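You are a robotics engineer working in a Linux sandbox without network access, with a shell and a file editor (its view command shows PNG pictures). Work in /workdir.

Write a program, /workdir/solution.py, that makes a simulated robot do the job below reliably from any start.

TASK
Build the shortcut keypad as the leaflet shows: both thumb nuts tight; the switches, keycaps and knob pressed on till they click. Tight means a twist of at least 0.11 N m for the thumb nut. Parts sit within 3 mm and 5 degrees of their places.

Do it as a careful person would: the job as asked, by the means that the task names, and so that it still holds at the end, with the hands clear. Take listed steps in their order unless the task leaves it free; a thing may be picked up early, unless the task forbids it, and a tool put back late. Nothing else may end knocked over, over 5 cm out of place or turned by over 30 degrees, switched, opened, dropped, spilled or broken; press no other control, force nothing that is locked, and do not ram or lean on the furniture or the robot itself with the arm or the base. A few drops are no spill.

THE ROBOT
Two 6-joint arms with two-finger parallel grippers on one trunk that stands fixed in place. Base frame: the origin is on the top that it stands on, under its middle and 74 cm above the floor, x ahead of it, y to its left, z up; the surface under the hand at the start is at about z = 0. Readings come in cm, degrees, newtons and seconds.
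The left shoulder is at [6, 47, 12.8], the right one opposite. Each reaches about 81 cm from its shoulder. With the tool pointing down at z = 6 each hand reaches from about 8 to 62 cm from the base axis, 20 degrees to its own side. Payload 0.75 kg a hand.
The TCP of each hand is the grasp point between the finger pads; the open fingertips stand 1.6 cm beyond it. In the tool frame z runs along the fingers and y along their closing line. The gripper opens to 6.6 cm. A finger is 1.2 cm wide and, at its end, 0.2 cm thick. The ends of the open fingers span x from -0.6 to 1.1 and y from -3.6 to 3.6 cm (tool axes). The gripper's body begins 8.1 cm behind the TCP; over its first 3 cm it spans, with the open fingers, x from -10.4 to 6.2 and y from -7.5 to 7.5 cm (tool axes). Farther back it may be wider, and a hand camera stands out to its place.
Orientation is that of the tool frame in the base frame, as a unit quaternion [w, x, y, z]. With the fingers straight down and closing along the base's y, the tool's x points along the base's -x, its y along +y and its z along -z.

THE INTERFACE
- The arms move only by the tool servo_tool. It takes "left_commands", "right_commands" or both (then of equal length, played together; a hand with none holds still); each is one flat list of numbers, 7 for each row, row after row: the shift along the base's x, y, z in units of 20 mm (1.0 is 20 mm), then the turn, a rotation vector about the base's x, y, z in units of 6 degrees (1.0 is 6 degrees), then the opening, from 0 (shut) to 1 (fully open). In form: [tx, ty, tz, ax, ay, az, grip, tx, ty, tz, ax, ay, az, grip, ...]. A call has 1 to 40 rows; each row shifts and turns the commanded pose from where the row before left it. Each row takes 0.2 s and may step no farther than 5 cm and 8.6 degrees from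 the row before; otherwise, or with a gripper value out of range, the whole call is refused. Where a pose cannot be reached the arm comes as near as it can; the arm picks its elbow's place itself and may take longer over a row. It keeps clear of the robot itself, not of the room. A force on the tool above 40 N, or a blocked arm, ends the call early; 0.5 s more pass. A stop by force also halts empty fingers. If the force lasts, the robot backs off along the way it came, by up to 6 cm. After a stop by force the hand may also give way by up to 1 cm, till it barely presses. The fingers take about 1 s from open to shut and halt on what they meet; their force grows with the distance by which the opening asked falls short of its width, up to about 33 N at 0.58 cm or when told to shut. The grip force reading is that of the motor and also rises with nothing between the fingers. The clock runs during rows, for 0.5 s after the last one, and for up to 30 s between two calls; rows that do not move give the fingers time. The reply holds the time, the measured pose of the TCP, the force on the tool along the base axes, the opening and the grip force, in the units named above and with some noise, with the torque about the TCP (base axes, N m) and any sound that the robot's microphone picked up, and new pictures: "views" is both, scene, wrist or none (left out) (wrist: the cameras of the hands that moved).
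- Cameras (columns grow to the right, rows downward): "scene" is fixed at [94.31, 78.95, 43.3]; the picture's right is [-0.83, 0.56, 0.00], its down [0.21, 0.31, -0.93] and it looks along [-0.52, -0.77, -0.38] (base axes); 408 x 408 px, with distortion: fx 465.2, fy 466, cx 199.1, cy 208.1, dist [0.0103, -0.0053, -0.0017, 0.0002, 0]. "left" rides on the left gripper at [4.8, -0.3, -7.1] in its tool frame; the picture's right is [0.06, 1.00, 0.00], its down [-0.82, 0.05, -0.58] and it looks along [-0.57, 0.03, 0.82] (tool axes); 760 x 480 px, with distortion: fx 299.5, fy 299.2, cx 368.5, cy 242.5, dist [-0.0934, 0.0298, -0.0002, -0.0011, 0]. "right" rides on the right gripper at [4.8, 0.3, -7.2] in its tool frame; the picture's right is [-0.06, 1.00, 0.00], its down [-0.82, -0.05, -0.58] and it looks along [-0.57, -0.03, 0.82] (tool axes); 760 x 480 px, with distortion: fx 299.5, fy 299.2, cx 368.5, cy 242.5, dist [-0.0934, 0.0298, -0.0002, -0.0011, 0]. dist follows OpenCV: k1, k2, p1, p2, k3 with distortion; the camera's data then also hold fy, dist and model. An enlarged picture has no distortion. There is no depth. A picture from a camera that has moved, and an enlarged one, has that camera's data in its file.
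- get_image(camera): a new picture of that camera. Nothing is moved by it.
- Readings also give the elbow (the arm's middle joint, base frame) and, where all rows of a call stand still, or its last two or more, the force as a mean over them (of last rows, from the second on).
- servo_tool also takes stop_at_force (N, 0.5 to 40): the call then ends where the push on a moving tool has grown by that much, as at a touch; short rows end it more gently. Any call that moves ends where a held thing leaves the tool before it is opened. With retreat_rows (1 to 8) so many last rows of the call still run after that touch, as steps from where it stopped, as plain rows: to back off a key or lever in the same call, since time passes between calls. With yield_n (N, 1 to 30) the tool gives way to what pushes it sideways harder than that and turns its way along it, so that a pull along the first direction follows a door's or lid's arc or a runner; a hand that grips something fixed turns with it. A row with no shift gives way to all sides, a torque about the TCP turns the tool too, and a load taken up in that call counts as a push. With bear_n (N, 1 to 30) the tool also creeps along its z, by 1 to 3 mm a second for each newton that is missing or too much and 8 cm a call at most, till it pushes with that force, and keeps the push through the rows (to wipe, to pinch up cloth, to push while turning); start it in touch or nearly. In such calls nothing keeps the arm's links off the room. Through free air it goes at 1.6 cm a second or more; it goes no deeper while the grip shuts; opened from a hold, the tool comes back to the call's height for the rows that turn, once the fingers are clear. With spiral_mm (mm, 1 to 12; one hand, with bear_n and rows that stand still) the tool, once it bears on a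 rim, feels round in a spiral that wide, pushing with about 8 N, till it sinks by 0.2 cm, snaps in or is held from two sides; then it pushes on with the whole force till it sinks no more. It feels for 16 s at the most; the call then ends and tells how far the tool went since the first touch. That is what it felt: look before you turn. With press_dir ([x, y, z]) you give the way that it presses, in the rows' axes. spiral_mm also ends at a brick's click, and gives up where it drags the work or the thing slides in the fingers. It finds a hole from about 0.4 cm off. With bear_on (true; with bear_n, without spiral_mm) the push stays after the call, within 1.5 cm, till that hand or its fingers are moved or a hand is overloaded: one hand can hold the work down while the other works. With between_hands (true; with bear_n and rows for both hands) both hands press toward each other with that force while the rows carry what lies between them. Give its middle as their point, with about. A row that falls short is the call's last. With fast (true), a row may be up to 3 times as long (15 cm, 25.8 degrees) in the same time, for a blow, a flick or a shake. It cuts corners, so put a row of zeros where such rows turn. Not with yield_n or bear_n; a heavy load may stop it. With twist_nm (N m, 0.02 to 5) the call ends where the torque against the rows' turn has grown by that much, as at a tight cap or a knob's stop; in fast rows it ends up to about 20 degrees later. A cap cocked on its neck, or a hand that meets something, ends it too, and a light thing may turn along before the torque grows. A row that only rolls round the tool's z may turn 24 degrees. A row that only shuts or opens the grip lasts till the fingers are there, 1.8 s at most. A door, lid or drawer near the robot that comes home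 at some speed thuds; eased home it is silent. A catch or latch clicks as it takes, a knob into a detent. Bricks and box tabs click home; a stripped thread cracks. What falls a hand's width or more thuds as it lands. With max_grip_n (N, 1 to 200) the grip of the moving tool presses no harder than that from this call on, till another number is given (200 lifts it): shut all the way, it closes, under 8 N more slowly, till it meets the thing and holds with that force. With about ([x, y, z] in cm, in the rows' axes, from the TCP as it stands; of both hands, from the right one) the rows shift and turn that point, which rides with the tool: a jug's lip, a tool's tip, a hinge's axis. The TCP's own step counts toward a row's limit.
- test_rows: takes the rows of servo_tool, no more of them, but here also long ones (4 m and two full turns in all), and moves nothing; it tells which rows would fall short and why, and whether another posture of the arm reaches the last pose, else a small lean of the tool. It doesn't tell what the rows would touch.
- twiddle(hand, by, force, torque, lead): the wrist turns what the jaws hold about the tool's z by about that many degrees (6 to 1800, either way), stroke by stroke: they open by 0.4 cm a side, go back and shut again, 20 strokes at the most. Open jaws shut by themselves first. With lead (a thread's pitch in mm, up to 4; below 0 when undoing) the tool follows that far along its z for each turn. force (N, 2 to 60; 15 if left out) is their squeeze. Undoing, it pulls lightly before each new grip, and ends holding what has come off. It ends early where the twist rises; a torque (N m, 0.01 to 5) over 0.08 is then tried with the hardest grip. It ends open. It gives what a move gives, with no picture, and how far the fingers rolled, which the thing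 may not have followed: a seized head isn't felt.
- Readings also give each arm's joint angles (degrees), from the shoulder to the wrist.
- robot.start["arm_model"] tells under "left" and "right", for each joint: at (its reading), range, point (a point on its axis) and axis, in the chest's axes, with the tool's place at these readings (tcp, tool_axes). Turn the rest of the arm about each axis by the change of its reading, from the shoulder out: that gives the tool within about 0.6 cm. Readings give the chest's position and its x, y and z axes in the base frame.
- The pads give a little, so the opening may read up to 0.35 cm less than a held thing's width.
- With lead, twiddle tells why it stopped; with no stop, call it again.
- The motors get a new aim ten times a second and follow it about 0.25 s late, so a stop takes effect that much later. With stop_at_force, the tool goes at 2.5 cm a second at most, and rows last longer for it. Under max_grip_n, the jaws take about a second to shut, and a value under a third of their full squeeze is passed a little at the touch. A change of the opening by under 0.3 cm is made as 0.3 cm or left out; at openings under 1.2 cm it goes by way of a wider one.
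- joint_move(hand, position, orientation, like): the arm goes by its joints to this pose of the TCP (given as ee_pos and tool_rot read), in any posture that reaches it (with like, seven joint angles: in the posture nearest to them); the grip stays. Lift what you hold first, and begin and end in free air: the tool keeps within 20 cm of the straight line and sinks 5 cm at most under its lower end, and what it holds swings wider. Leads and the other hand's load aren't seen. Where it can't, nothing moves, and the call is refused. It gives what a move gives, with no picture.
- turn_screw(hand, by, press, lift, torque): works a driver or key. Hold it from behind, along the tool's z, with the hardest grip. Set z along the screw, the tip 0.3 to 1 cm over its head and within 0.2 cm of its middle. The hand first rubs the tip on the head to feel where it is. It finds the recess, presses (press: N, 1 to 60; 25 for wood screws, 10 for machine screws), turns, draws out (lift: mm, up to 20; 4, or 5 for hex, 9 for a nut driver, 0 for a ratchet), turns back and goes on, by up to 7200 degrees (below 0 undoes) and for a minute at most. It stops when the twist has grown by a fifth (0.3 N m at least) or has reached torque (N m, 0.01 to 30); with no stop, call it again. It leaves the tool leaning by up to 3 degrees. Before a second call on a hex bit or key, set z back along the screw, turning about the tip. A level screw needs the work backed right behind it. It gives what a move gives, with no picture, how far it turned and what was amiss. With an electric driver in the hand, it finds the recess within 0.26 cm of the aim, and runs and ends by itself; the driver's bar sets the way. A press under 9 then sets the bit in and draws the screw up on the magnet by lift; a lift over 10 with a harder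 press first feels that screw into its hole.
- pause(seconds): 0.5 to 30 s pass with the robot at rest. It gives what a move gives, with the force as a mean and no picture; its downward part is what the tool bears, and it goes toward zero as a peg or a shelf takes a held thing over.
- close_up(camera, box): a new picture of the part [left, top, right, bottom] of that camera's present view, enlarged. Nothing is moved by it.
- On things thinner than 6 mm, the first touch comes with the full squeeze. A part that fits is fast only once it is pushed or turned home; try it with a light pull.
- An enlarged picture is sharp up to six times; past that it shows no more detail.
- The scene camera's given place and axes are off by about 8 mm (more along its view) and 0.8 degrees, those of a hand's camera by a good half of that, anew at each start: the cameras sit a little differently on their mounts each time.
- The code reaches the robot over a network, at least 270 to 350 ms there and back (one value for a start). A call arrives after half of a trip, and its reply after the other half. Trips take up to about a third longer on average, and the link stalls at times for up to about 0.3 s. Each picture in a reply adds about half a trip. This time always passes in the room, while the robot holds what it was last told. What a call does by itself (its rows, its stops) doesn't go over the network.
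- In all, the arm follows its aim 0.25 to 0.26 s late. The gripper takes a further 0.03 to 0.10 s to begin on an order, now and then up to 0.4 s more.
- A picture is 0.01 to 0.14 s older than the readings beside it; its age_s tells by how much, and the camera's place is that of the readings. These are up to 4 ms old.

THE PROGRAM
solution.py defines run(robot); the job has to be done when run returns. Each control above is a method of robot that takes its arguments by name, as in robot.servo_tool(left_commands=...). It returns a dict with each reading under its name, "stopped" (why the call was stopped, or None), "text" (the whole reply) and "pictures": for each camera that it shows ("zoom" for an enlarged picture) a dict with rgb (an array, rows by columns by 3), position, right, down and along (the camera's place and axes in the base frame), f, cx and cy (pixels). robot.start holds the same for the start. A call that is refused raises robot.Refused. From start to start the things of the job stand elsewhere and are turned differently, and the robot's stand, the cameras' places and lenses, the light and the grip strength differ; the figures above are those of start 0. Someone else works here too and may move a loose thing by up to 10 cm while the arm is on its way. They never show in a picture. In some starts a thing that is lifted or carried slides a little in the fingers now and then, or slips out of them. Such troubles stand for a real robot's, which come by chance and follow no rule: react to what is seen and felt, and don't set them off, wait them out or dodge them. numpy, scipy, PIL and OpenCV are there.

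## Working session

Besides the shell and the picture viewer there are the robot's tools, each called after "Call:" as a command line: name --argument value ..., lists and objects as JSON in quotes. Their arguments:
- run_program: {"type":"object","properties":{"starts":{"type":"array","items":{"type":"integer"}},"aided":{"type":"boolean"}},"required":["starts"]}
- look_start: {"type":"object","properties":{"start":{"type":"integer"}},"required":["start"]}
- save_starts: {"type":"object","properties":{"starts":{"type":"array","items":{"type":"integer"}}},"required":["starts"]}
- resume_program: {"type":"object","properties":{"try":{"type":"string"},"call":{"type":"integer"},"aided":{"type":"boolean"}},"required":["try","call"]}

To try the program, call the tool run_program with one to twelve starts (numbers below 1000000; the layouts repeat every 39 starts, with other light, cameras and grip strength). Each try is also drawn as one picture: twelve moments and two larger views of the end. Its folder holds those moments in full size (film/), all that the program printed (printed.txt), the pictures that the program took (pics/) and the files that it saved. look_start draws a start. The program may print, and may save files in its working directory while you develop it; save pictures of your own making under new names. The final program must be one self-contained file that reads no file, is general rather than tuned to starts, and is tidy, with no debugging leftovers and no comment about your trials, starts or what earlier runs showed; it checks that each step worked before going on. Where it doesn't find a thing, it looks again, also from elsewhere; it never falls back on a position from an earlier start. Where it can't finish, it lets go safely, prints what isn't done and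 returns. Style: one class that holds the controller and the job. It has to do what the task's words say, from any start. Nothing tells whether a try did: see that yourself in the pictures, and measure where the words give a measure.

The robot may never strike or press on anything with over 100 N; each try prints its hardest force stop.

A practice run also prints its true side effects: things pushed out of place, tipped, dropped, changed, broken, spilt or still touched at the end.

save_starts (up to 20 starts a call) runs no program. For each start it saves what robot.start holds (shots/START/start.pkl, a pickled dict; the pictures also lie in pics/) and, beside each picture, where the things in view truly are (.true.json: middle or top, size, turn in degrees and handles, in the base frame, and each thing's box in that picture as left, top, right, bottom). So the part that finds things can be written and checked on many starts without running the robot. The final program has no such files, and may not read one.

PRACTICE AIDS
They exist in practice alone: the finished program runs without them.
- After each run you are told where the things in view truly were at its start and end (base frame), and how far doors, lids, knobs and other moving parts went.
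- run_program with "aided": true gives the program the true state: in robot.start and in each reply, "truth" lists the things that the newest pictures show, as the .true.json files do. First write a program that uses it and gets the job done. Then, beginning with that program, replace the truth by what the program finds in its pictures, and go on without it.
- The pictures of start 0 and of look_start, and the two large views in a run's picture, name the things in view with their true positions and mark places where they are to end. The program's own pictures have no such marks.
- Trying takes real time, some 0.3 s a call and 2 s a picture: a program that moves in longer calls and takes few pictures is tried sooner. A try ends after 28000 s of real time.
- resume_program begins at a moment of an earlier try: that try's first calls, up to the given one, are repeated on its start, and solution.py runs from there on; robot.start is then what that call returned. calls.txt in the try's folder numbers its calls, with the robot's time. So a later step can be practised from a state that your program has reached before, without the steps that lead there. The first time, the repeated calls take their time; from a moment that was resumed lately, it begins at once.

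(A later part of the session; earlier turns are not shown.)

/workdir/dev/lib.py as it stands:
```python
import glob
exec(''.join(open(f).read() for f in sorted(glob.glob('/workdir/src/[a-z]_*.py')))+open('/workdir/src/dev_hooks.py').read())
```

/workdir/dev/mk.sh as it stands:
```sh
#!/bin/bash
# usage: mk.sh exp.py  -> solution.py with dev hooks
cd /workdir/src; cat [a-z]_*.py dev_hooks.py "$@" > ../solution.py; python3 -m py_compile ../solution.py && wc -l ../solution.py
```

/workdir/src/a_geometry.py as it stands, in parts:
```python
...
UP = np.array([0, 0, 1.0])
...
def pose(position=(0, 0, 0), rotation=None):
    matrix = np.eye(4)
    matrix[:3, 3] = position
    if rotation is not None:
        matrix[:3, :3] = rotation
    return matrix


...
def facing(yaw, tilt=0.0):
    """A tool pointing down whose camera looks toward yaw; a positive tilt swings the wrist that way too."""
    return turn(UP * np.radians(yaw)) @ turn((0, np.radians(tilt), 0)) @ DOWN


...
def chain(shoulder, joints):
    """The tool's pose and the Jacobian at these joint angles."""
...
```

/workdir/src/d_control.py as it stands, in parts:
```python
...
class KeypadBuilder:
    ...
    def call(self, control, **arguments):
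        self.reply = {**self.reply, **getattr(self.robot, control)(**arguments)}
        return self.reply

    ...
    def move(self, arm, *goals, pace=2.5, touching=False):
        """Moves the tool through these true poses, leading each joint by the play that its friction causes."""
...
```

Call:
run_program --starts '[1]'

```text
start 1: the program ran to its end; ended at 313 s after 135 calls; force stops 0; side effects: none; picture: runs/009_start1/film.png
truly, at the start (base frame, cm): keypad case middle [43.8, -1.9, 1.6], turned 89.0 degrees; brass weight middle [52.7, -28.0, 0.9], turned 90.0 degrees; keypad board middle [46.7, -27.9, 2.0], turned 90.0 degrees; switch plate middle [39.5, -27.9, 1.5], turned 90.0 degrees; thumb nut middle [53.6, 17.3, 1.1], turned 93.0 degrees; thumb nut middle [53.2, 23.8, 1.1], turned 93.0 degrees; key switch middle [47.7, 16.4, 1.2], turned 93.0 degrees; key switch middle [47.4, 21.4, 1.2], turned 93.0 degrees; key switch middle [47.1, 26.4, 1.2], turned 93.0 degrees; key switch middle [46.8, 31.4, 1.2], turned 93.0 degrees; red keycap middle [41.3, 26.1, 1.0], turned 93.0 degrees; yellow keycap middle [41.9, 16.1, 1.0], turned 93.0 degrees; green keycap middle [41.0, 31.0, 1.0], turned 93.0 degrees; blue keycap middle [41.6, 21.1, 1.0], turned 93.0 degrees; volume knob middle [52.8, 30.8, 1.3], turned 93.0 degrees; leaflet middle [16.0, 0.8, 13.3], turned 90.0 degrees
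truly, at the end (base frame, cm): keypad case middle [43.8, -1.9, 1.6], turned 89.0 degrees; brass weight middle [52.7, -28.0, 0.9], turned 90.0 degrees; keypad board middle [46.7, -27.9, 2.0], turned 90.0 degrees; switch plate middle [39.5, -27.9, 1.5], turned 90.0 degrees; thumb nut middle [53.6, 17.3, 1.1], turned 93.0 degrees; thumb nut middle [53.2, 23.8, 1.1], turned 93.0 degrees; key switch middle [47.7, 16.4, 1.2], turned 93.0 degrees; key switch middle [47.4, 21.4, 1.2], turned 93.0 degrees; key switch middle [47.1, 26.4, 1.2], turned 93.0 degrees; key switch middle [46.8, 31.4, 1.2], turned 93.0 degrees; red keycap middle [41.3, 26.1, 1.0], turned 93.0 degrees; yellow keycap middle [41.9, 16.1, 1.0], turned 93.0 degrees; green keycap middle [41.0, 31.0, 1.0], turned 93.0 degrees; blue keycap middle [41.6, 21.1, 1.0], turned 93.0 degrees; volume knob middle [52.8, 30.8, 1.3], turned 93.0 degrees; yellow t-shirt middle [27.9, 45.2, 3.1], its own corners (two of the hem, then the upper outer ends) [[24.5, 48.0, 0.2], [30.3, 46.9, 0.1], [36.5, 48.4, 0.1], [23.1, 41.5, 0.1]], the middle of its top edge [33.5, 43.6, 2.2], 20% lying open
22 -0.02 -0.69  0.03] [ 0.27  0.3   0.54 -0.41 -0.95  0.28]
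left dither [-1 -1 -1 -1  1 -1] [ 0.01 -0.5  -0.57 -0.02 -0.29 -0.07] [-0.53 -0.65 -0.43 -0.2   0.52 -0.76]
left jump [-1  1 -1 -1 -1  1] [-0.17  0.95 -0.76 -0.09 -0.57 -0.1 ] [-0.55  0.57 -0.35 -0.39 -0.75  1.16]
left jump [ 1 -1 -1  1  1 -1] [ 0.69 -0.89 -0.29  0.26 -0.34 -0.11] [-0.04 -0.67 -0.77  0.65  0.55 -0.98]
left jump [ 1  1  1  1 -1 -1] [ 0.66  0.8   0.53  0.22 -0.86 -0.1 ] [ 0.53  0.78  0.5   0.41 -0.59 -0.27]
left jump [-1 -1  1 -1  1  1] [-0.08 -0.69  0.46  0.01 -0.34 -0.08] [-0.35 -1.01  0.65 -0.56  0.59  0.88]
left jump [ 1  1  1  1 -1  1] [ 0.26  0.8   0.37  0.49 -0.71 -0.34] [ 0.63  0.98  0.66  0.65 -0.82  0.61]
left jump [-1  1 -1 -1  1 -1] [ 0.01  1.11 -0.81 -0.08  0.1  -0.47] [-0.69  0.19 -0.42 -0.21  0.26 -1.02]
left jump [ 1 -1 -1 -1  1 -1] [ 0.54 -0.4  -0.69 -0.21 -0.42 -0.32] [ 0.34 -0.94 -0.61 -0.08  1.06 -0.53]
left jump [ 1  1  1  1 -1  1] [ 0.52  1.22  0.26  0.32 -1.06  0.1 ] [ 0.59  0.82  0.36  0.49 -0.18  0.77]
left jump [-1 -1 -1 -1 -1 -1] [ 0.26 -0.46 -0.52 -0.21 -0.93  0.12] [-0.63 -0.61 -0.38 -0.54 -0.33 -0.79]
left jump [-1 -1  1 -1  1  1] [ 0.07 -0.16  0.21  0.04 -0.53  0.01] [ 0.03 -0.53  0.86 -0.66  0.41  0.86]
left jump [-1 -1  1  1 -1  1] [-0.25 -0.39  0.06  0.6  -0.75 -0.1 ] [ 0.15 -0.38  0.49  0.5  -0.66  0.33]
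left jump [-1  1 -1 -1  1  1] [-0.12  1.18 -0.62  0.1  -0.35 -0.08] [-0.56  1.01 -0.63 -0.44  0.49  0.49]
left jump [ 1 -1 -1  1 -1 -1] [ 0.46 -0.66 -0.6   0.49 -0.73 -0.15] [ 0.56 -0.67 -0.39  0.6  -0.58 -0.7 ]
left jump [-1  1  1 -1  1 -1] [ 0.04  1.1   0.16 -0.16 -0.25 -0.24] [-0.69  0.65  0.48 -0.54  0.41 -0.39]
left jump [ 1 -1 -1  1 -1  1] [ 0.57 -0.46 -0.64  0.12 -0.77  0.27] [ 0.22 -0.61 -0.36  0.73 -0.58  0.26]
left jump [ 1  1 -1  1  1  1] [ 0.34  1.02 -0.81  0.45 -0.03 -0.13] [ 0.69  0.98 -0.3   0.06  0.22  1.  ]
left jump [-1 -1  1 -1  1 -1] [ 0.11 -0.38  0.09 -0.11  0.08 -0.16] [-0.52 -0.78  0.56 -0.28  0.34 -0.82]
left jump [-1 -1 -1 -1 -1 -1] [-0.13 -0.27 -0.76  0.05 -0.73 -0.58] [ 0.   -0.67 -0.37 -0.44 -0.38  0.25]
left jump [ 1  1  1  1  1 -1] [ 0.27  1.18  0.33  0.43 -0.52 -0.48] [ 0.58  1.    0.22  0.48  0.94 -0.26]
left jump [-1 -1  1 -1 -1 -1] [-0.02 -0.41  0.14 -0.13 -0.62 -0.38] [-0.47 -0.65  0.43 -0.59 -0.85 -0.6 ]
left jump [ 1  1 -1  1 -1  1] [ 0.14  1.36 -1.09  0.3  -0.66 -0.34] [ 0.79  0.52 -0.04  0.53 -0.29  0.83]
left jump [-1  1 -1 -1  1 -1] [-0.31  0.95 -0.8  -0.07 -0.11 -0.69] [-0.67  0.64 -0.51 -0.48  0.58 -0.74]
```

```bash
cd /workdir; cat > dev/k5.py <<'E'
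from lib import *
import sys
D=pickle.load(open(sys.argv[1]+'/data.pkl','rb'))
for name,sh in (('right',np.array([6,-47,12.8])),('left',np.array([6,47,12.8]))):
    for mode in dict.fromkeys(d[1] for d in D):
        d=[x for x in D if x[0]==name and x[1]==mode][1:]
        S=np.array([x[2] for x in d]);E=np.degrees([x[3]-x[5] for x in d])
        res=np.zeros_like(E);w=[];g=[]
        for j in range(6):
            A=np.c_[S[:,j],np.ones(len(S))];c=np.linalg.lstsq(A,E[:,j],rcond=None)[0];res[:,j]=E[:,j]-A@c;w.append(c[0]);g.append(c[1])
        J=chain(sh,d[0][5])[1];C=np.radians(res)@J.T
        print(name,mode,'w',np.array(w),'g',np.array(g),'sd',res.std(0),'cart mm',C[:,:3].std(0)*10)
E
cd dev; python3 k5.py ../runs/009_start1
```

```text
right plain w [0.15 1.16 0.04 0.13 0.15 0.19] g [-0.14 -0.54 -0.23  0.61 -0.35  0.12] sd [0.08 0.16 0.43 0.14 0.29 0.16] cart mm [0.83 1.01 2.26]
right dither w [0.15 1.11 0.36 0.14 0.19 0.17] g [-0.11 -0.45 -0.15  0.55 -0.38  0.23] sd [0.06 0.23 0.3  0.08 0.23 0.14] cart mm [0.72 0.56 2.17]
right jump w [0.18 1.14 0.35 0.25 0.31 0.17] g [-0.07 -0.42 -0.31  0.52 -0.3   0.28] sd [0.12 0.24 0.46 0.1  0.28 0.22] cart mm [1.11 1.15 2.27]
left plain w [0.15 0.82 0.36 0.09 0.21 0.  ] g [ 0.19  0.2  -0.2   0.14 -0.47 -0.19] sd [0.13 0.15 0.17 0.17 0.18 0.16] cart mm [0.65 0.57 0.52]
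left dither w [0.17 0.74 0.28 0.17 0.18 0.2 ] g [ 0.23  0.23 -0.21  0.19 -0.49 -0.1 ] sd [0.09 0.11 0.14 0.13 0.13 0.21] cart mm [0.62 0.56 0.69]
left jump w [0.24 0.77 0.48 0.22 0.27 0.11] g [ 0.2   0.3  -0.22  0.15 -0.51 -0.19] sd [0.16 0.18 0.17 0.12 0.18 0.21] cart mm [0.54 0.93 0.68]
```

```bash
cd /workdir/dev; cat > k6.py <<'E'
from lib import *
import sys
D=pickle.load(open('../runs/009_start1/data.pkl','rb'))
print([k for k in D[0][7]]); print(D[0][7]['text'])
for name,sh in (('right',np.array([6,-47,12.8])),('left',np.array([6,47,12.8]))):
  for mode in ('plain',):
    d=[x for x in D if x[0]==name and x[1]==mode]
    for x in d:
        r=x[7];J=chain(sh,x[5])[1].copy();J[:3]/=100
        tau=-J.T@np.r_[r[name+'_contact_force'],r[name+'_moment']]
        print(name,''.join('+' if s>0 else '-' for s in x[2]),'e',np.degrees(x[3]-x[5]),'tau',tau,'dq',np.degrees(x[5]-x[4]))
E
python3 k6.py | sed 's/  */ /g'
```

```text
['stopped', 'text', 't', 'left_ee_pos', 'left_tool_rot', 'left_contact_force', 'left_moment', 'left_opening', 'left_finger_force', 'left_joint angles', 'left_elbow', 'right_ee_pos', 'right_tool_rot', 'right_contact_force', 'right_moment', 'right_opening', 'right_finger_force', 'right_joint angles', 'right_elbow', 'chest position', 'chest axes', 'pictures', 'arm_model', "right joints allow a turn about the tool's z of", 'left_mean force', 'right_mean force']
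t: 8.8
left_ee_pos: [33.61, 25.0, 26.06]
left_tool_rot: [-0.003, 0.002, 1.0, 0.004]
left_contact_force: [-0.5, 0.3, -0.1]
left_mean force: [-0.88, 0.84, -0.96]
left_moment: [-0.05, -0.02, -0.03]
left_opening: 6.6
left_finger_force: 0.0
left_joint angles: [38.6, -0.6, 0.0, 84.5, -0.1, 96.6, 38.4]
left_elbow: [10.38, 43.49, 42.91]
right_ee_pos: [43.78, -3.71, 7.1]
right_tool_rot: [-0.086, 0.701, 0.703, 0.087]
right_contact_force: [-0.5, -2.0, 0.6]
right_mean force: [-3.45, -4.25, -0.31]
right_moment: [-0.15, 0.18, 0.06]
right_opening: 6.6
right_finger_force: 0.0
right_joint angles: [45.5, 41.4, 0.0, 58.0, 10.4, 70.7, 132.7]
right_elbow: [23.01, -29.71, 31.38]
right joints allow a turn about the tool's z of: [40.0, -300.0]
chest position: [-0.0, 0.02, 12.79]
chest axes: [[1.0, 0.0, 0.0], [0.0, 1.0, 0.0], [0.0, 0.0, 1.0]]
right ++---+ e [ 0.1 0.28 -0.44 0.39 -0.54 0.27] tau [ 0.48 0.01 -0.47 0.17 -0.56 0.01] dq [ 0.45 -0.14 -0.29 0.3 -1.16 -0.75]
right -++++- e [-0.27 0.4 -0.65 0.64 0.1 0.05] tau [-0.18 0.75 1.1 -0.1 0.74 -0.01] dq [-0.77 0.04 1.68 0.58 0.49 -0.78]
right ---++- e [-0.21 -1.64 -0.62 0.61 -0.41 0.06] tau [ 0.13 -3.03 -1.42 0.28 0.27 -0.01] dq [-0.49 -0.28 -1.63 0.62 0.97 -0.45]
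right +++--+ e [ 0.04 0.94 -0.77 0.46 -0.15 0.25] tau [-0.43 -0.66 -2.43 -0.02 -1.81 -0.01] dq [ 0.72 -0.03 1.72 -0.76 -1.26 0.71]
right ------ e [-0.23 -1.56 -0.99 0.54 -0.25 0.15] tau [-0.02 -2.32 -1.21 0.03 -0.09 -0.03] dq [-0.52 -0.02 -1.28 -0.34 -0.45 -0.68]
right +++-++ e [-0.01 0.72 -0.72 0.53 0.27 0.27] tau [ 0.46 1.69 1.82 -0.03 0.88 0.03] dq [ 0.71 -0.04 0.92 -0.41 0.36 0.94]
right --+++- e [-0.38 -1.68 -0.17 0.69 -0.13 -0.18] tau [-0.15 -0.74 2.06 -0.13 2.18 -0.01] dq [-0.58 -0.18 -0.17 0.78 0.83 -0.76]
right ++-+-+ e [-0.02 0.37 0.37 0.88 -0.81 0.37] tau [-0.39 -1.16 -3.31 0.23 -2.41 0.06] dq [ 0.58 0.42 -2.01 0.39 -0.12 0.53]
right +++-+- e [-0.07 0.64 0.4 0.6 -0.56 0.04] tau [ 0.96 1.51 1.27 0.1 0.37 -0.04] dq [ 0.27 0.32 1.52 -0.84 0.71 -0.53]
right -----+ e [-0.12 -1.79 0.19 0.37 -0.84 0.34] tau [-0.09 -2.45 -1.29 0.22 0.07 0.03] dq [-0.71 -0.05 -1.21 0.07 -0.79 0.45]
right ---+-- e [-0.29 -1.86 -0.09 0.84 -0.69 -0.26] tau [-0.03 -0.39 2.02 -0.08 1.9 -0.02] dq [-0.14 -0.27 -0.31 0.54 -0.41 -0.25]
right ++-+++ e [ 0.16 0.56 -1.19 0.48 0.46 0.58] tau [-0.16 -0.89 -0.93 0.15 -0.28 0.05] dq [ 0.54 -0.14 0.77 0.88 -0.12 0.34]
right --+--- e [-0.28 -1.49 -0.35 0.27 -0.3 0.12] tau [ 0.5 0.81 3.41 -0.11 2.61 -0.03] dq [-0.71 -0.12 0.68 -0.73 -0.36 -0.29]
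right +-+-+- e [ 0. -1.83 -0.04 0.42 -0.56 -0.3 ] tau [ 0.36 -1.99 -0.03 0.09 1.07 -0.04] dq [ 0.52 -0.19 -0.14 -0.47 1.2 0.05]
right +++--+ e [-0.19 0.52 0.18 0.68 -0.58 0.07] tau [ 0.39 1.87 1.69 -0.05 0.52 0.01] dq [ 0.57 -0.05 0.38 -0.55 -0.81 0.77]
right -+-++- e [-0.39 0.52 0.01 0.97 -0.47 -0.4 ] tau [-1.11 -0.82 -2.45 -0.12 -1.74 -0.02] dq [-0.67 0.22 -1.29 0.77 0.72 -0.45]
right ------ e [-0.35 -1.92 -0. 0.64 -0.47 -0.08] tau [ 0.51 -0.84 1.88 0.01 2.01 -0.04] dq [-0.23 -0.15 -0.39 -0.42 -1.1 -0.91]
right ++++++ e [ 0.13 0.68 0.01 0.71 -0.23 0.21] tau [-0.26 2.01 1.26 -0.15 0.26 0.02] dq [ 0.54 -0.02 1.17 0.91 0.84 0.54]
right -++--+ e [-0.29 0.88 0.09 0.32 -0.63 0.28] tau [ 0.1 1.49 1.09 -0.11 0.14 0.02] dq [-0.54 0.36 0.42 -0.77 -0.4 0.11]
right +-++-- e [ 0.04 -1.47 -0.15 0.9 -0.33 0.05] tau [ 0.71 -0.12 2.69 0.07 2.39 -0. ] dq [ 0.56 -0.12 0.59 0.4 -0.81 -0.56]
right +---++ e [ 0. -1.74 -0.03 0.43 -0.44 0.38] tau [ 0.6 -0.85 1.86 0.08 2.05 0.01] dq [ 0.62 -0.24 -1.49 -0.65 1.14 0.71]
right -+-+++ e [-0.31 0.6 -0.36 0.6 -0.27 0.31] tau [ 0.19 0.03 -1.27 0.17 -1.14 -0. ] dq [-0.78 0.02 -0.01 0.97 0.02 0.54]
left --++-+ e [ 0.03 -0.74 0.06 0.12 -0.2 0.11] tau [-0.01 -0.07 2.08 -0.04 1.42 0.01] dq [-0.85 -0.6 0.16 -0.08 -0.04 0.92]
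left ++--+- e [ 0.34 0.96 -0.56 -0.07 -0.21 -0.12] tau [ 0.27 -0.78 -3.34 0. -1.45 -0.08] dq [ 0.61 0.6 -0.72 -0.95 0.96 -0.92]
left +--+++ e [ 0.25 -0.81 -0.26 0.55 -0.47 -0.34] tau [ 0.12 -1.66 -1.89 0.15 -0.13 0.04] dq [ 0.3 -0.44 -0.85 0.31 0.77 1.38]
left -+++-- e [ 0.04 1.21 -0.03 0.34 -0.4 -0.34] tau [0.11 1.14 1.29 0.1 0.04 0.03] dq [-0.62 0.48 1.13 0.6 -0.95 -0.96]
left -----+ e [ 0.06 -0.57 -0.51 0.14 -0.92 -0.28] tau [-0.18 -1.74 -1.54 -0.15 -0.29 -0.02] dq [-0.52 -0.52 -1.05 -0.55 0.09 0.82]
left +++-+- e [ 0.55 1.03 0.16 -0.07 -0.28 -0.13] tau [ 0.28 0.94 1.14 0.08 0.25 -0.06] dq [ 0.66 0.95 0.73 -0.26 0.31 -1.25]
left --++-+ e [ 0.11 -0.62 0.33 0.29 -0.64 -0.1 ] tau [-0.39 -0.06 2.89 -0.1 1.63 0.07] dq [-0.71 -0.89 0.22 0.56 -0.71 1.03]
left +---+- e [ 0.52 -0.57 -0.58 -0.03 -0.31 -0.02] tau [ 0.3 -1.97 -1.52 0.24 0.28 0.03] dq [ 0.51 -0.58 -0.47 -0.46 0.62 -0.96]
left ++++++ e [ 0.44 1.18 0.02 0.31 -0.26 0.04] tau [0.36 1.29 1.76 0.33 0.5 0.05] dq [0.65 0.65 0.97 0.56 0.45 1.03]
left -+---- e [ 0.26 0.8 -0.53 -0.18 -0.7 -0.11] tau [-0.06 -0.72 -3.17 -0.14 -1.78 -0.06] dq [-0.98 0.66 -0.79 -0.52 -0.47 -0.8 ]
left +++--+ e [ 0.09 0.95 0.14 0.27 -0.62 -0.52] tau [-0.09 1.31 1.9 -0.05 0.32 -0.01] dq [ 0.96 0.11 0.84 -0.97 -0.41 1.52]
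left ---++- e [ 0.24 -0.17 -0.87 0.03 -0.27 0. ] tau [-0.28 -1.9 -1.75 -0.09 0.15 0.02] dq [-0.98 -1.16 -0.45 1.31 0.71 -1.62]
left +++--- e [ 0.38 1.05 0.1 0.01 -0.62 -0.12] tau [ 0.21 0.95 0.88 0.07 -0.18 -0.01] dq [ 0.65 1.28 0.24 -1.04 -0.58 -0.25]
left +--+-+ e [ 0.47 -0.65 -0.39 -0.01 -0.56 0.07] tau [-0.04 -1.16 -0.62 0.03 -0. 0.03] dq [ 0.3 -0.82 -0.91 0.82 -0.49 0.63]
left --++-- e [-0.07 -0.86 0.54 0.23 -1.01 -0.2 ] tau [-0.21 0.27 2.96 -0.07 1.55 0. ] dq [-0.56 -0.27 0.37 0.2 -0.12 -0.79]
left -+--++ e [-0.05 1.07 -0.74 0.21 0.18 -0.25] tau [ 0.37 -0.23 -2.03 0.08 -0.99 -0.02] dq [-0.53 0.34 0.1 -1.04 -0.08 1.09]
left +--++- e [ 0.38 -0.45 -0.7 -0.12 -0.32 -0.18] tau [ 0.38 -1.83 -1.87 0.3 0.03 0.04] dq [ 0.49 -0.7 -0.36 1.09 1.02 -1.04]
left ++-+-+ e [ 0.25 0.97 -0.7 0.4 -0.5 -0.21] tau [ 0.14 -0.7 -2.84 0.14 -1.68 0.03] dq [ 0.4 0.76 -0.17 -0.12 -0.65 0.81]
left -+++++ e [-0.12 1.01 -0.02 0.37 -0.09 -0.2 ] tau [0.09 0.91 1.41 0.11 0.55 0.01] dq [-0.63 0.14 0.85 0.36 0.52 0.2 ]
left ++++-+ e [ 0.27 1. 0.23 0.15 -0.76 -0.09] tau [ 0.15 1.23 1.2 0.1 -0.11 0.01] dq [ 0.58 0.33 0.02 0.51 -0.33 0.4 ]
left +----- e [ 0.15 -0.77 -0.41 0.14 -0.82 -0.57] tau [ 0.18 -1.78 -1.6 -0. -0.18 -0.07] dq [ 0.54 -0.68 -0.72 -0.79 -0.23 -0.5 ]
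left ----+- e [-0.07 -0.77 -0.44 0.08 -0.56 -0.33] tau [ 0.13 -1.51 -0.95 -0.02 0.05 -0.04] dq [-0.95 -0.2 -0.46 -0.1 0.6 -0.78]
```

```bash
cd /workdir; grep -E '^(0|yaw|lat|pitch)' runs/007_start1/printed.txt | sed 's/  */ /g; s/ err.*\] \[/ [/'
```

```text
0 q [-35.9 1.1 121.3 -0.4 58.4 -36. ] e [ 0.02 0.08 -0.04 -0.02 0.03 -0.11] [1.5, -0.1, -1.2]
0 q [-35.9 1.1 121.3 -0.4 58.5 -36. ] e [ 0.02 0.08 -0.04 -0.02 -0.07 -0.11] [1.0, 0.2, -1.7]
yaw1 q [-35.9 1.1 121.3 -0.4 58.5 -36. ] e [ 0.03 0.08 -0.04 -0.02 -0.07 -0.31] [0.9, -0.1, -1.2]
yaw1 q [-35.9 1.1 121.3 -0.4 58.5 -36. ] e [ 0.03 0.08 -0.04 -0.02 -0.07 -0.51] [0.2, 0.0, -1.3]
yaw1 q [-35.9 1.1 121.3 -0.4 58.9 -36.5] e [ 0.03 0.08 -0.04 -0.03 -0.47 -0.2 ] [-3.2, 3.2, -1.5]
yaw1 q [-35.9 1.1 121.2 -0.4 58.9 -36.5] e [ 0.03 0.08 0.07 -0.03 -0.47 -0.4 ] [-3.8, 1.4, -1.2]
yaw1 q [-35.9 1.1 121.2 -0.4 58.9 -36.9] e [ 0.03 0.08 0.07 -0.03 -0.47 -0.19] [0.4, 1.1, -0.3]
yaw1 q [-35.9 1.1 121.2 -0.4 58.9 -36.9] e [ 0.04 0.08 0.07 -0.04 -0.47 -0.39] [1.1, -1.4, -0.1]
yaw1 q [-35.9 1.1 121.2 -0.4 58.9 -37.3] e [ 0.04 0.08 0.07 -0.04 -0.48 -0.19] [0.1, 0.0, -0.7]
yaw-1 q [-35.9 1.1 121.2 -0.4 58.9 -37.3] e [ 0.04 0.08 0.07 -0.04 -0.47 0.01] [-0.5, -0.2, 0.6]
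yaw-1 q [-35.9 1.1 121.2 -0.4 58.9 -37.1] e [ 0.03 0.08 0.07 -0.03 -0.47 0.01] [0.1, -0.3, 1.7]
yaw-1 q [-35.9 1.1 121.2 -0.4 58.9 -37.1] e [ 0.03 0.08 0.07 -0.03 -0.47 0.2 ] [-0.7, -0.1, 0.0]
yaw-1 q [-35.9 1.1 121.2 -0.4 58.9 -37.1] e [ 0.03 0.08 0.06 -0.03 -0.47 0.4 ] [0.3, 0.0, 0.1]
yaw-1 q [-35.9 1.1 121.2 -0.4 58.9 -36.9] e [ 0.03 0.08 0.06 -0.02 -0.47 0.39] [2.0, -1.8, 0.9]
yaw-1 q [-35.9 1.1 121.2 -0.4 58.9 -36.7] e [ 0.03 0.08 0.06 -0.02 -0.47 0.39] [1.7, -1.5, 1.4]
yaw-1 q [-35.9 1.1 121.3 -0.4 58.9 -36.4] e [ 0.02 0.08 -0.04 -0.02 -0.47 0.29] [-0.2, 0.1, -0.3]
yaw3 q [-35.9 1.1 121.2 -0.4 58.9 -38.7] e [ 0.05 0.07 0.08 -0.07 -0.49 -0.36] [0.1, -0.9, -0.2]
yaw0 q [-35.9 1.1 121.2 -0.4 58.9 -38.8] e [ 0.05 0.07 0.08 -0.07 -0.49 -0.26] [0.3, 0.6, -0.3]
yaw0 q [-35.9 1.1 121.2 -0.4 58.9 -38.8] e [ 0.05 0.07 0.08 -0.07 -0.49 -0.26] [0.4, 1.1, 0.2]
yaw-3 q [-35.6 1.1 121.2 -0.7 58.9 -35.9] e [-0.28 0.08 0.06 0.28 -0.47 -0.21] [-0.3, -0.7, 1.3]
yaw0 q [-35.6 1.1 121.2 -0.6 58.9 -35.9] e [-0.28 0.08 0.06 0.18 -0.47 -0.21] [0.7, 0.8, 0.1]
yaw0 q [-35.6 1.1 121.2 -0.6 58.9 -35.9] e [-0.28 0.08 0.06 0.18 -0.47 -0.21] [-1.0, 0.8, -0.4]
lat1 q [-35.7 1.1 121.2 -0.6 58.9 -35.9] e [-0.3 0.08 0.06 0.42 -0.47 -0.46] [-0.6, 0.7, -0.4]
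lat1 q [-35.7 1.1 121.2 -0.5 58.9 -35.9] e [-0.43 0.08 0.06 0.55 -0.47 -0.71] [-1.2, 0.7, -0.4]
lat1 q [-36.1 1.1 121.2 -0. 58.9 -36.5] e [-0.15 0.08 0.06 0.28 -0.47 -0.36] [-0.5, 1.6, -0.4]
lat1 q [-36.2 1.1 121.2 0.1 58.9 -36.5] e [-0.18 0.08 0.06 0.41 -0.47 -0.61] [-0.4, 2.0, -0.6]
lat1 q [-36.6 1.1 121.2 0.6 58.9 -37.3] e [ 0.1 0.08 0.06 0.15 -0.46 -0.06] [0.0, 0.8, 1.2]
lat1 q [-36.6 1.1 121.2 0.6 58.9 -37.3] e [-0.03 0.08 0.06 0.38 -0.46 -0.31] [1.0, -0.6, 0.0]
lat1 q [-36.6 1.1 121.2 0.6 58.9 -37.3] e [-0.15 0.09 0.06 0.61 -0.46 -0.56] [0.9, 0.3, -1.2]
lat-1 q [-36.6 1.1 121.2 0.6 58.9 -37.3] e [-0.03 0.08 0.06 0.38 -0.46 -0.31] [1.2, -0.5, -0.5]
lat-1 q [-36.6 1.1 121.2 0.6 58.9 -37.3] e [ 0.1 0.08 0.06 0.15 -0.46 -0.06] [-1.0, 0.1, -0.9]
lat-1 q [-36.6 1.1 121.2 0.6 58.9 -37.3] e [ 0.22 0.08 0.06 -0.09 -0.47 0.19] [-0.6, 0.6, -0.4]
lat-1 q [-36.4 1.1 121.2 0.3 58.9 -36.9] e [ 0.15 0.08 0.06 -0.02 -0.47 0.04] [0.4, -0.5, 0.7]
lat-1 q [-36.4 1.1 121.2 0.3 58.9 -36.9] e [ 0.27 0.08 0.06 -0.25 -0.47 0.29] [0.4, -0.3, 0.7]
lat-1 q [-36.2 1.1 121.2 -0. 58.9 -36.6] e [ 0.2 0.08 0.06 -0.18 -0.47 0.24] [-0.9, -0.9, 0.0]
lat-1 q [-35.9 1.1 121.2 -0.3 58.9 -36. ] e [ 0.02 0.08 0.06 -0.12 -0.47 -0.11] [0.9, -0.5, 0.6]
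lat3 q [-37.3 1. 121.2 2.5 58.8 -39. ] e [-0.45 0.22 0.05 0.57 -0.29 -0.86] [1.4, -0.8, -1.2]
lat0 q [-37.3 1. 121.2 2.6 58.8 -39. ] e [-0.45 0.22 0.05 0.47 -0.29 -0.86] [1.1, 0.2, 0.1]
lat0 q [-37.3 1. 121.2 2.6 58.8 -39. ] e [-0.45 0.22 0.05 0.47 -0.29 -0.86] [0.7, -0.4, -0.4]
lat-3 q [-36. 1.1 121.2 -0.1 58.9 -36.1] e [ 0.12 0.08 0.06 -0.32 -0.47 -0.01] [-0.5, -0.2, -1.7]
lat0 q [-35.7 1.1 121.2 -0.6 58.9 -35.6] e [-0.18 0.08 0.06 0.18 -0.47 -0.51] [1.1, -1.0, 0.0]
lat0 q [-35.7 1.1 121.2 -0.6 58.9 -35.6] e [-0.18 0.08 0.06 0.18 -0.47 -0.51] [0.4, -1.3, -0.7]
pitch1 q [-35.7 1. 121.2 -0.6 58.9 -35.6] e [-0.18 0.3 -0.08 0.19 -0.24 -0.52] [1.7, -2.0, 0.8]
pitch1 q [-35.7 1. 121.2 -0.6 59.1 -35.6] e [-0.18 0.42 -0.23 0.19 -0.21 -0.52] [-2.4, 3.0, -1.0]
pitch1 q [-35.7 1. 121.2 -0.6 59.2 -35.6] e [-0.18 0.54 -0.38 0.19 -0.08 -0.52] [-2.6, 2.2, -1.6]
pitch1 q [-35.7 1. 121.1 -0.6 59.3 -35.6] e [-0.18 0.66 -0.42 0.19 0.05 -0.53] [-7.2, 4.5, -2.7]
pitch1 q [-35.7 1.1 121.1 -0.5 59.3 -35.6] e [-0.18 0.68 -0.57 0.09 0.27 -0.53] [-3.8, 3.8, -1.4]
pitch1 q [-35.7 1.2 120.8 -0.5 60. -35.6] e [-0.18 0.69 -0.42 0.09 -0.2 -0.53] [-7.1, 5.7, -1.7]
pitch1 q [-35.9 1.2 120.7 -0.5 60.1 -35.7] e [ 0.02 0.81 -0.46 0.1 -0.07 -0.43] [-6.1, 4.5, -2.0]
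pitch-1 q [-35.9 1.2 120.7 -0.5 60.1 -35.7] e [ 0.02 0.69 -0.32 0.09 -0.3 -0.43] [-6.0, 4.1, -1.9]
pitch-1 q [-35.9 1.3 120.6 -0.5 60.1 -35.7] e [ 0.02 0.48 -0.07 0.09 -0.53 -0.43] [-5.4, 4.2, -1.9]
pitch-1 q [-35.9 1.3 120.6 -0.6 60. -35.7] e [ 0.02 0.36 0.08 0.19 -0.65 -0.43] [0.1, 0.4, 1.7]
pitch-1 q [-35.9 1.3 120.6 -0.5 60. -35.7] e [ 0.02 0.24 0.22 0.09 -0.88 -0.42] [-1.1, -0.7, 1.2]
pitch-1 q [-35.9 1.3 120.7 -0.5 59.3 -35.7] e [ 0.02 0.12 0.27 0.09 -0.41 -0.42] [4.6, -2.5, 3.1]
pitch-1 q [-35.9 1.3 120.8 -0.5 59.2 -35.7] e [ 0.02 -0. 0.32 0.09 -0.54 -0.42] [3.5, -3.2, 3.8]
pitch-1 q [-35.9 1.3 120.8 -0.5 59.2 -35.7] e [ 0.02 -0.12 0.46 0.08 -0.77 -0.41] [4.2, -2.9, 2.0]
pitch3 q [-35.9 2. 120. -0.6 61.6 -35.7] e [ 0.02 0.98 -0.93 0.21 0.23 -0.46] [-7.2, 4.8, -1.6]
pitch0 q [-35.9 2. 119.9 -0.6 61.8 -35.7] e [ 0.02 0.98 -0.83 0.21 0.03 -0.46] [-6.4, 4.0, -0.2]
pitch0 q [-35.9 2. 119.8 -0.6 61.9 -35.7] e [ 0.02 0.98 -0.73 0.21 -0.07 -0.46] [-6.7, 4.4, -1.8]
pitch-3 q [-35.8 2. 120.7 -0.7 59.4 -35.6] e [-0.08 -0.82 0.56 0.28 -0.97 -0.51] [7.3, -4.8, 0.2]
pitch0 q [-35.8 1.9 120.9 -0.5 59. -35.7] e [-0.08 -0.72 0.36 0.08 -0.57 -0.41] [7.9, -3.9, -0.6]
pitch0 q [-35.8 1.9 121. -0.5 59. -35.7] e [-0.08 -0.72 0.26 0.08 -0.57 -0.41] [6.8, -3.6, -1.0]
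```

```bash
cd /workdir; cat > src/x5.py <<'E'
def experiment(robot):
    b = KeypadBuilder(robot); arm = b.left
    b.move(arm, pose((34, 30, 25), facing(0)), pose((36, 47, 18), facing(0)))
    def st(tag, dp=np.zeros(3), dr=np.zeros(3)):
        r = b.call('servo_tool', left_commands=[float(x) for x in (*(np.array(dp) / 2), *(np.array(dr) / 6), 1)] + [0, 0, 0, 0, 0, 0, 1] * 7)
        print(tag, np.delete(r['left_joint angles'], 2), np.array(r['left_ee_pos']), np.array(r['left_mean force']), np.array(r['left_moment']))
    r = b.call('servo_tool', left_commands=[0, 0, -.5, 0, 0, 0, 1], stop_at_force=.5); print(r['stopped'])
    for k in range(4): st('0')
    for sg in [1] * 10 + [-1] * 20 + [1] * 10: st(f'z{sg}', dp=UP * .02 * sg)
    for sg in [1] * 8 + [-1] * 16 + [1] * 8: st(f'x{sg}', dp=(.01 * sg, 0, 0))
    for sg in [1] * 20 + [-1] * 20: st(f'yaw{sg}', dr=UP * .1 * sg)
    for sg in [1, -1] * 6: st(f'YAW{sg}', dr=UP * 2 * sg)
    for sg in [1, -1] * 6: st(f'Z{sg}', dp=UP * .25 * sg)
E
dev/mk.sh x5.py
```

```text
673 ../solution.py
```

Call:
run_program --starts '[2]'

```text
start 2: the program ran to its end; ended at 354 s after 142 calls; force stops 0; side effects: none; picture: runs/010_start2/film.png
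truly, at the start (base frame, cm): keypad case middle [49.1, -4.9, 1.6], turned 91.0 degrees; brass weight middle [57.1, -38.8, 0.9], turned 60.0 degrees; keypad board middle [51.9, -35.7, 2.0], turned 60.0 degrees; switch plate middle [45.7, -32.1, 1.5], turned 60.0 degrees; thumb nut middle [54.4, 12.0, 1.1], turned 88.0 degrees; thumb nut middle [54.6, 18.5, 1.1], turned 88.0 degrees; key switch middle [48.4, 11.6, 1.2], turned 88.0 degrees; key switch middle [48.5, 16.6, 1.2], turned 88.0 degrees; key switch middle [48.7, 21.6, 1.2], turned 88.0 degrees; key switch middle [48.8, 26.6, 1.2], turned 88.0 degrees; red keycap middle [42.9, 21.8, 1.0], turned 88.0 degrees; yellow keycap middle [42.6, 11.8, 1.0], turned 88.0 degrees; green keycap middle [43.0, 26.8, 1.0], turned 88.0 degrees; blue keycap middle [42.7, 16.8, 1.0], turned 88.0 degrees; volume knob middle [54.8, 25.5, 1.3], turned 88.0 degrees; leaflet middle [20.2, -9.6, 13.3], turned 95.0 degrees
truly, at the end (base frame, cm): keypad case middle [49.1, -4.9, 1.6], turned 91.0 degrees; brass weight middle [57.1, -38.8, 0.9], turned 60.0 degrees; keypad board middle [51.9, -35.7, 2.0], turned 60.0 degrees; switch plate middle [45.7, -32.1, 1.5], turned 60.0 degrees; thumb nut middle [54.4, 12.0, 1.1], turned 88.0 degrees; thumb nut middle [54.6, 18.5, 1.1], turned 88.0 degrees; key switch middle [48.4, 11.6, 1.2], turned 88.0 degrees; key switch middle [48.5, 16.6, 1.2], turned 88.0 degrees; key switch middle [48.7, 21.6, 1.2], turned 88.0 degrees; key switch middle [48.8, 26.6, 1.2], turned 88.0 degrees; red keycap middle [42.9, 21.8, 1.0], turned 88.0 degrees; yellow keycap middle [42.6, 11.8, 1.0], turned 88.0 degrees; green keycap middle [43.0, 26.8, 1.0], turned 88.0 degrees; blue keycap middle [42.7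, 16.8, 1.0], turned 88.0 degrees; volume knob middle [54.8, 25.5, 1.3], turned 88.0 degrees; leaflet middle [20.2, -9.6, 13.3], turned 95.0 degrees
5.78 46.97 18.  ] [-1.8   0.56 -1.63] [-0.01 -0.19 -0.03]
YAW1 [ -0.8 -10.  110.4   1.2  80.6   0.6] [35.82 46.98 17.98] [2.71 0.07 2.28] [-0.05  0.23 -0.01]
YAW-1 [ -0.9 -10.  110.4   1.2  80.7  -1. ] [35.76 47.03 17.98] [-0.86 -0.03  0.33] [-0.07  0.23  0.  ]
YAW1 [ -0.9 -10.  110.5   1.2  80.7   1. ] [35.76 47.03 17.97] [2.35 0.64 1.52] [-0.07  0.22  0.  ]
YAW-1 [ -0.9 -10.  110.5   1.1  80.7  -0.8] [35.75 47.07 17.97] [ 0.94 -0.13  0.57] [-0.03  0.14  0.05]
YAW1 [ -0.9 -10.  110.5   1.4  80.7   0.7] [35.75 46.96 17.98] [0.53 0.04 0.25] [-0.08  0.21 -0.02]
YAW-1 [ -0.9 -10.  110.5   1.4  80.6  -0.7] [35.76 46.97 17.98] [ 0.95 -0.31  0.4 ] [-0.05  0.12  0.02]
YAW1 [ -0.9 -10.  110.4   1.2  80.7   0.8] [35.77 47.06 17.99] [-2.72  0.3  -2.41] [-0.03 -0.23  0.  ]
YAW-1 [ -0.8 -10.  110.5   1.3  80.6  -0.7] [35.8  47.02 17.98] [2.21 0.38 2.14] [-0.04  0.27  0.  ]
YAW1 [ -0.8 -10.  110.5   1.4  80.7   0.8] [35.76 46.93 17.98] [-1.12 -0.35  0.31] [ 0.06  0.24 -0.04]
YAW-1 [ -0.8 -10.  110.5   1.3  80.7  -0.5] [35.77 46.95 17.98] [ 1.06 -0.15  0.48] [-0.05  0.14  0.04]
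YAW1 [ -0.8 -10.  110.4   1.1  80.7   1. ] [35.79 47.02 18.03] [-4.93  0.35 -3.53] [-0.03 -0.24  0.  ]
YAW-1 [ -0.8 -10.  110.4   1.1  80.6  -0.7] [35.83 47.05 18.03] [-0.65 -0.05  0.78] [-0.03  0.07  0.01]
Z1 [ -0.8 -10.  110.2   1.1  81.   -0.7] [35.74 47.01 18.09] [-4.55  0.58 -3.43] [-0.06 -0.25 -0.02]
Z-1 [ -0.7 -10.  110.2   1.1  81.   -0.7] [35.76 46.98 18.1 ] [-0.42  0.64  1.62] [-0.07  0.25  0.02]
Z1 [ -0.7 -10.  110.2   1.1  81.1  -0.7] [35.73 46.98 18.12] [-2.79 -0.48 -2.82] [-0.04 -0.24  0.02]
Z-1 [ -0.7 -10.  110.1   1.1  81.   -0.7] [35.77 46.98 18.12] [-0.77  0.08  1.54] [-0.07  0.22  0.02]
Z1 [ -0.7 -10.  110.1   1.1  81.   -0.7] [35.78 46.99 18.13] [-1.57 -0.42 -1.77] [-0.02 -0.16  0.02]
Z-1 [ -0.7 -10.  110.1   1.1  80.8  -0.7] [35.86 46.98 18.1 ] [0.81 0.7  2.49] [-0.05  0.24 -0.04]
Z1 [ -0.7  -9.9 110.1   1.1  80.9  -0.7] [35.84 46.97 18.1 ] [-2.2   0.5  -2.07] [-0.04 -0.24  0.  ]
Z-1 [ -0.7  -9.9 110.1   1.1  80.9  -0.7] [35.84 46.97 18.1 ] [-0.13 -0.4   1.31] [-0.01  0.11  0.04]
Z1 [ -0.7  -9.9 110.1   1.1  80.9  -0.7] [35.85 46.98 18.11] [-2.34 -0.29 -2.2 ] [ 0.   -0.19  0.02]
Z-1 [ -0.7  -9.9 110.1   1.1  80.9  -0.7] [35.85 46.98 18.1 ] [-0.21 -0.29  1.4 ] [-0.03  0.12 -0.02]
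Z1 [ -0.7  -9.9 110.1   1.1  81.   -0.7] [35.85 46.99 18.11] [-2.33 -0.35 -1.87] [-0.03 -0.23  0.05]
Z-1 [ -0.7  -9.9 110.1   1.1  81.   -0.7] [35.85 46.99 18.1 ] [0.85 0.39 1.81] [-0.01  0.18  0.  ]
```

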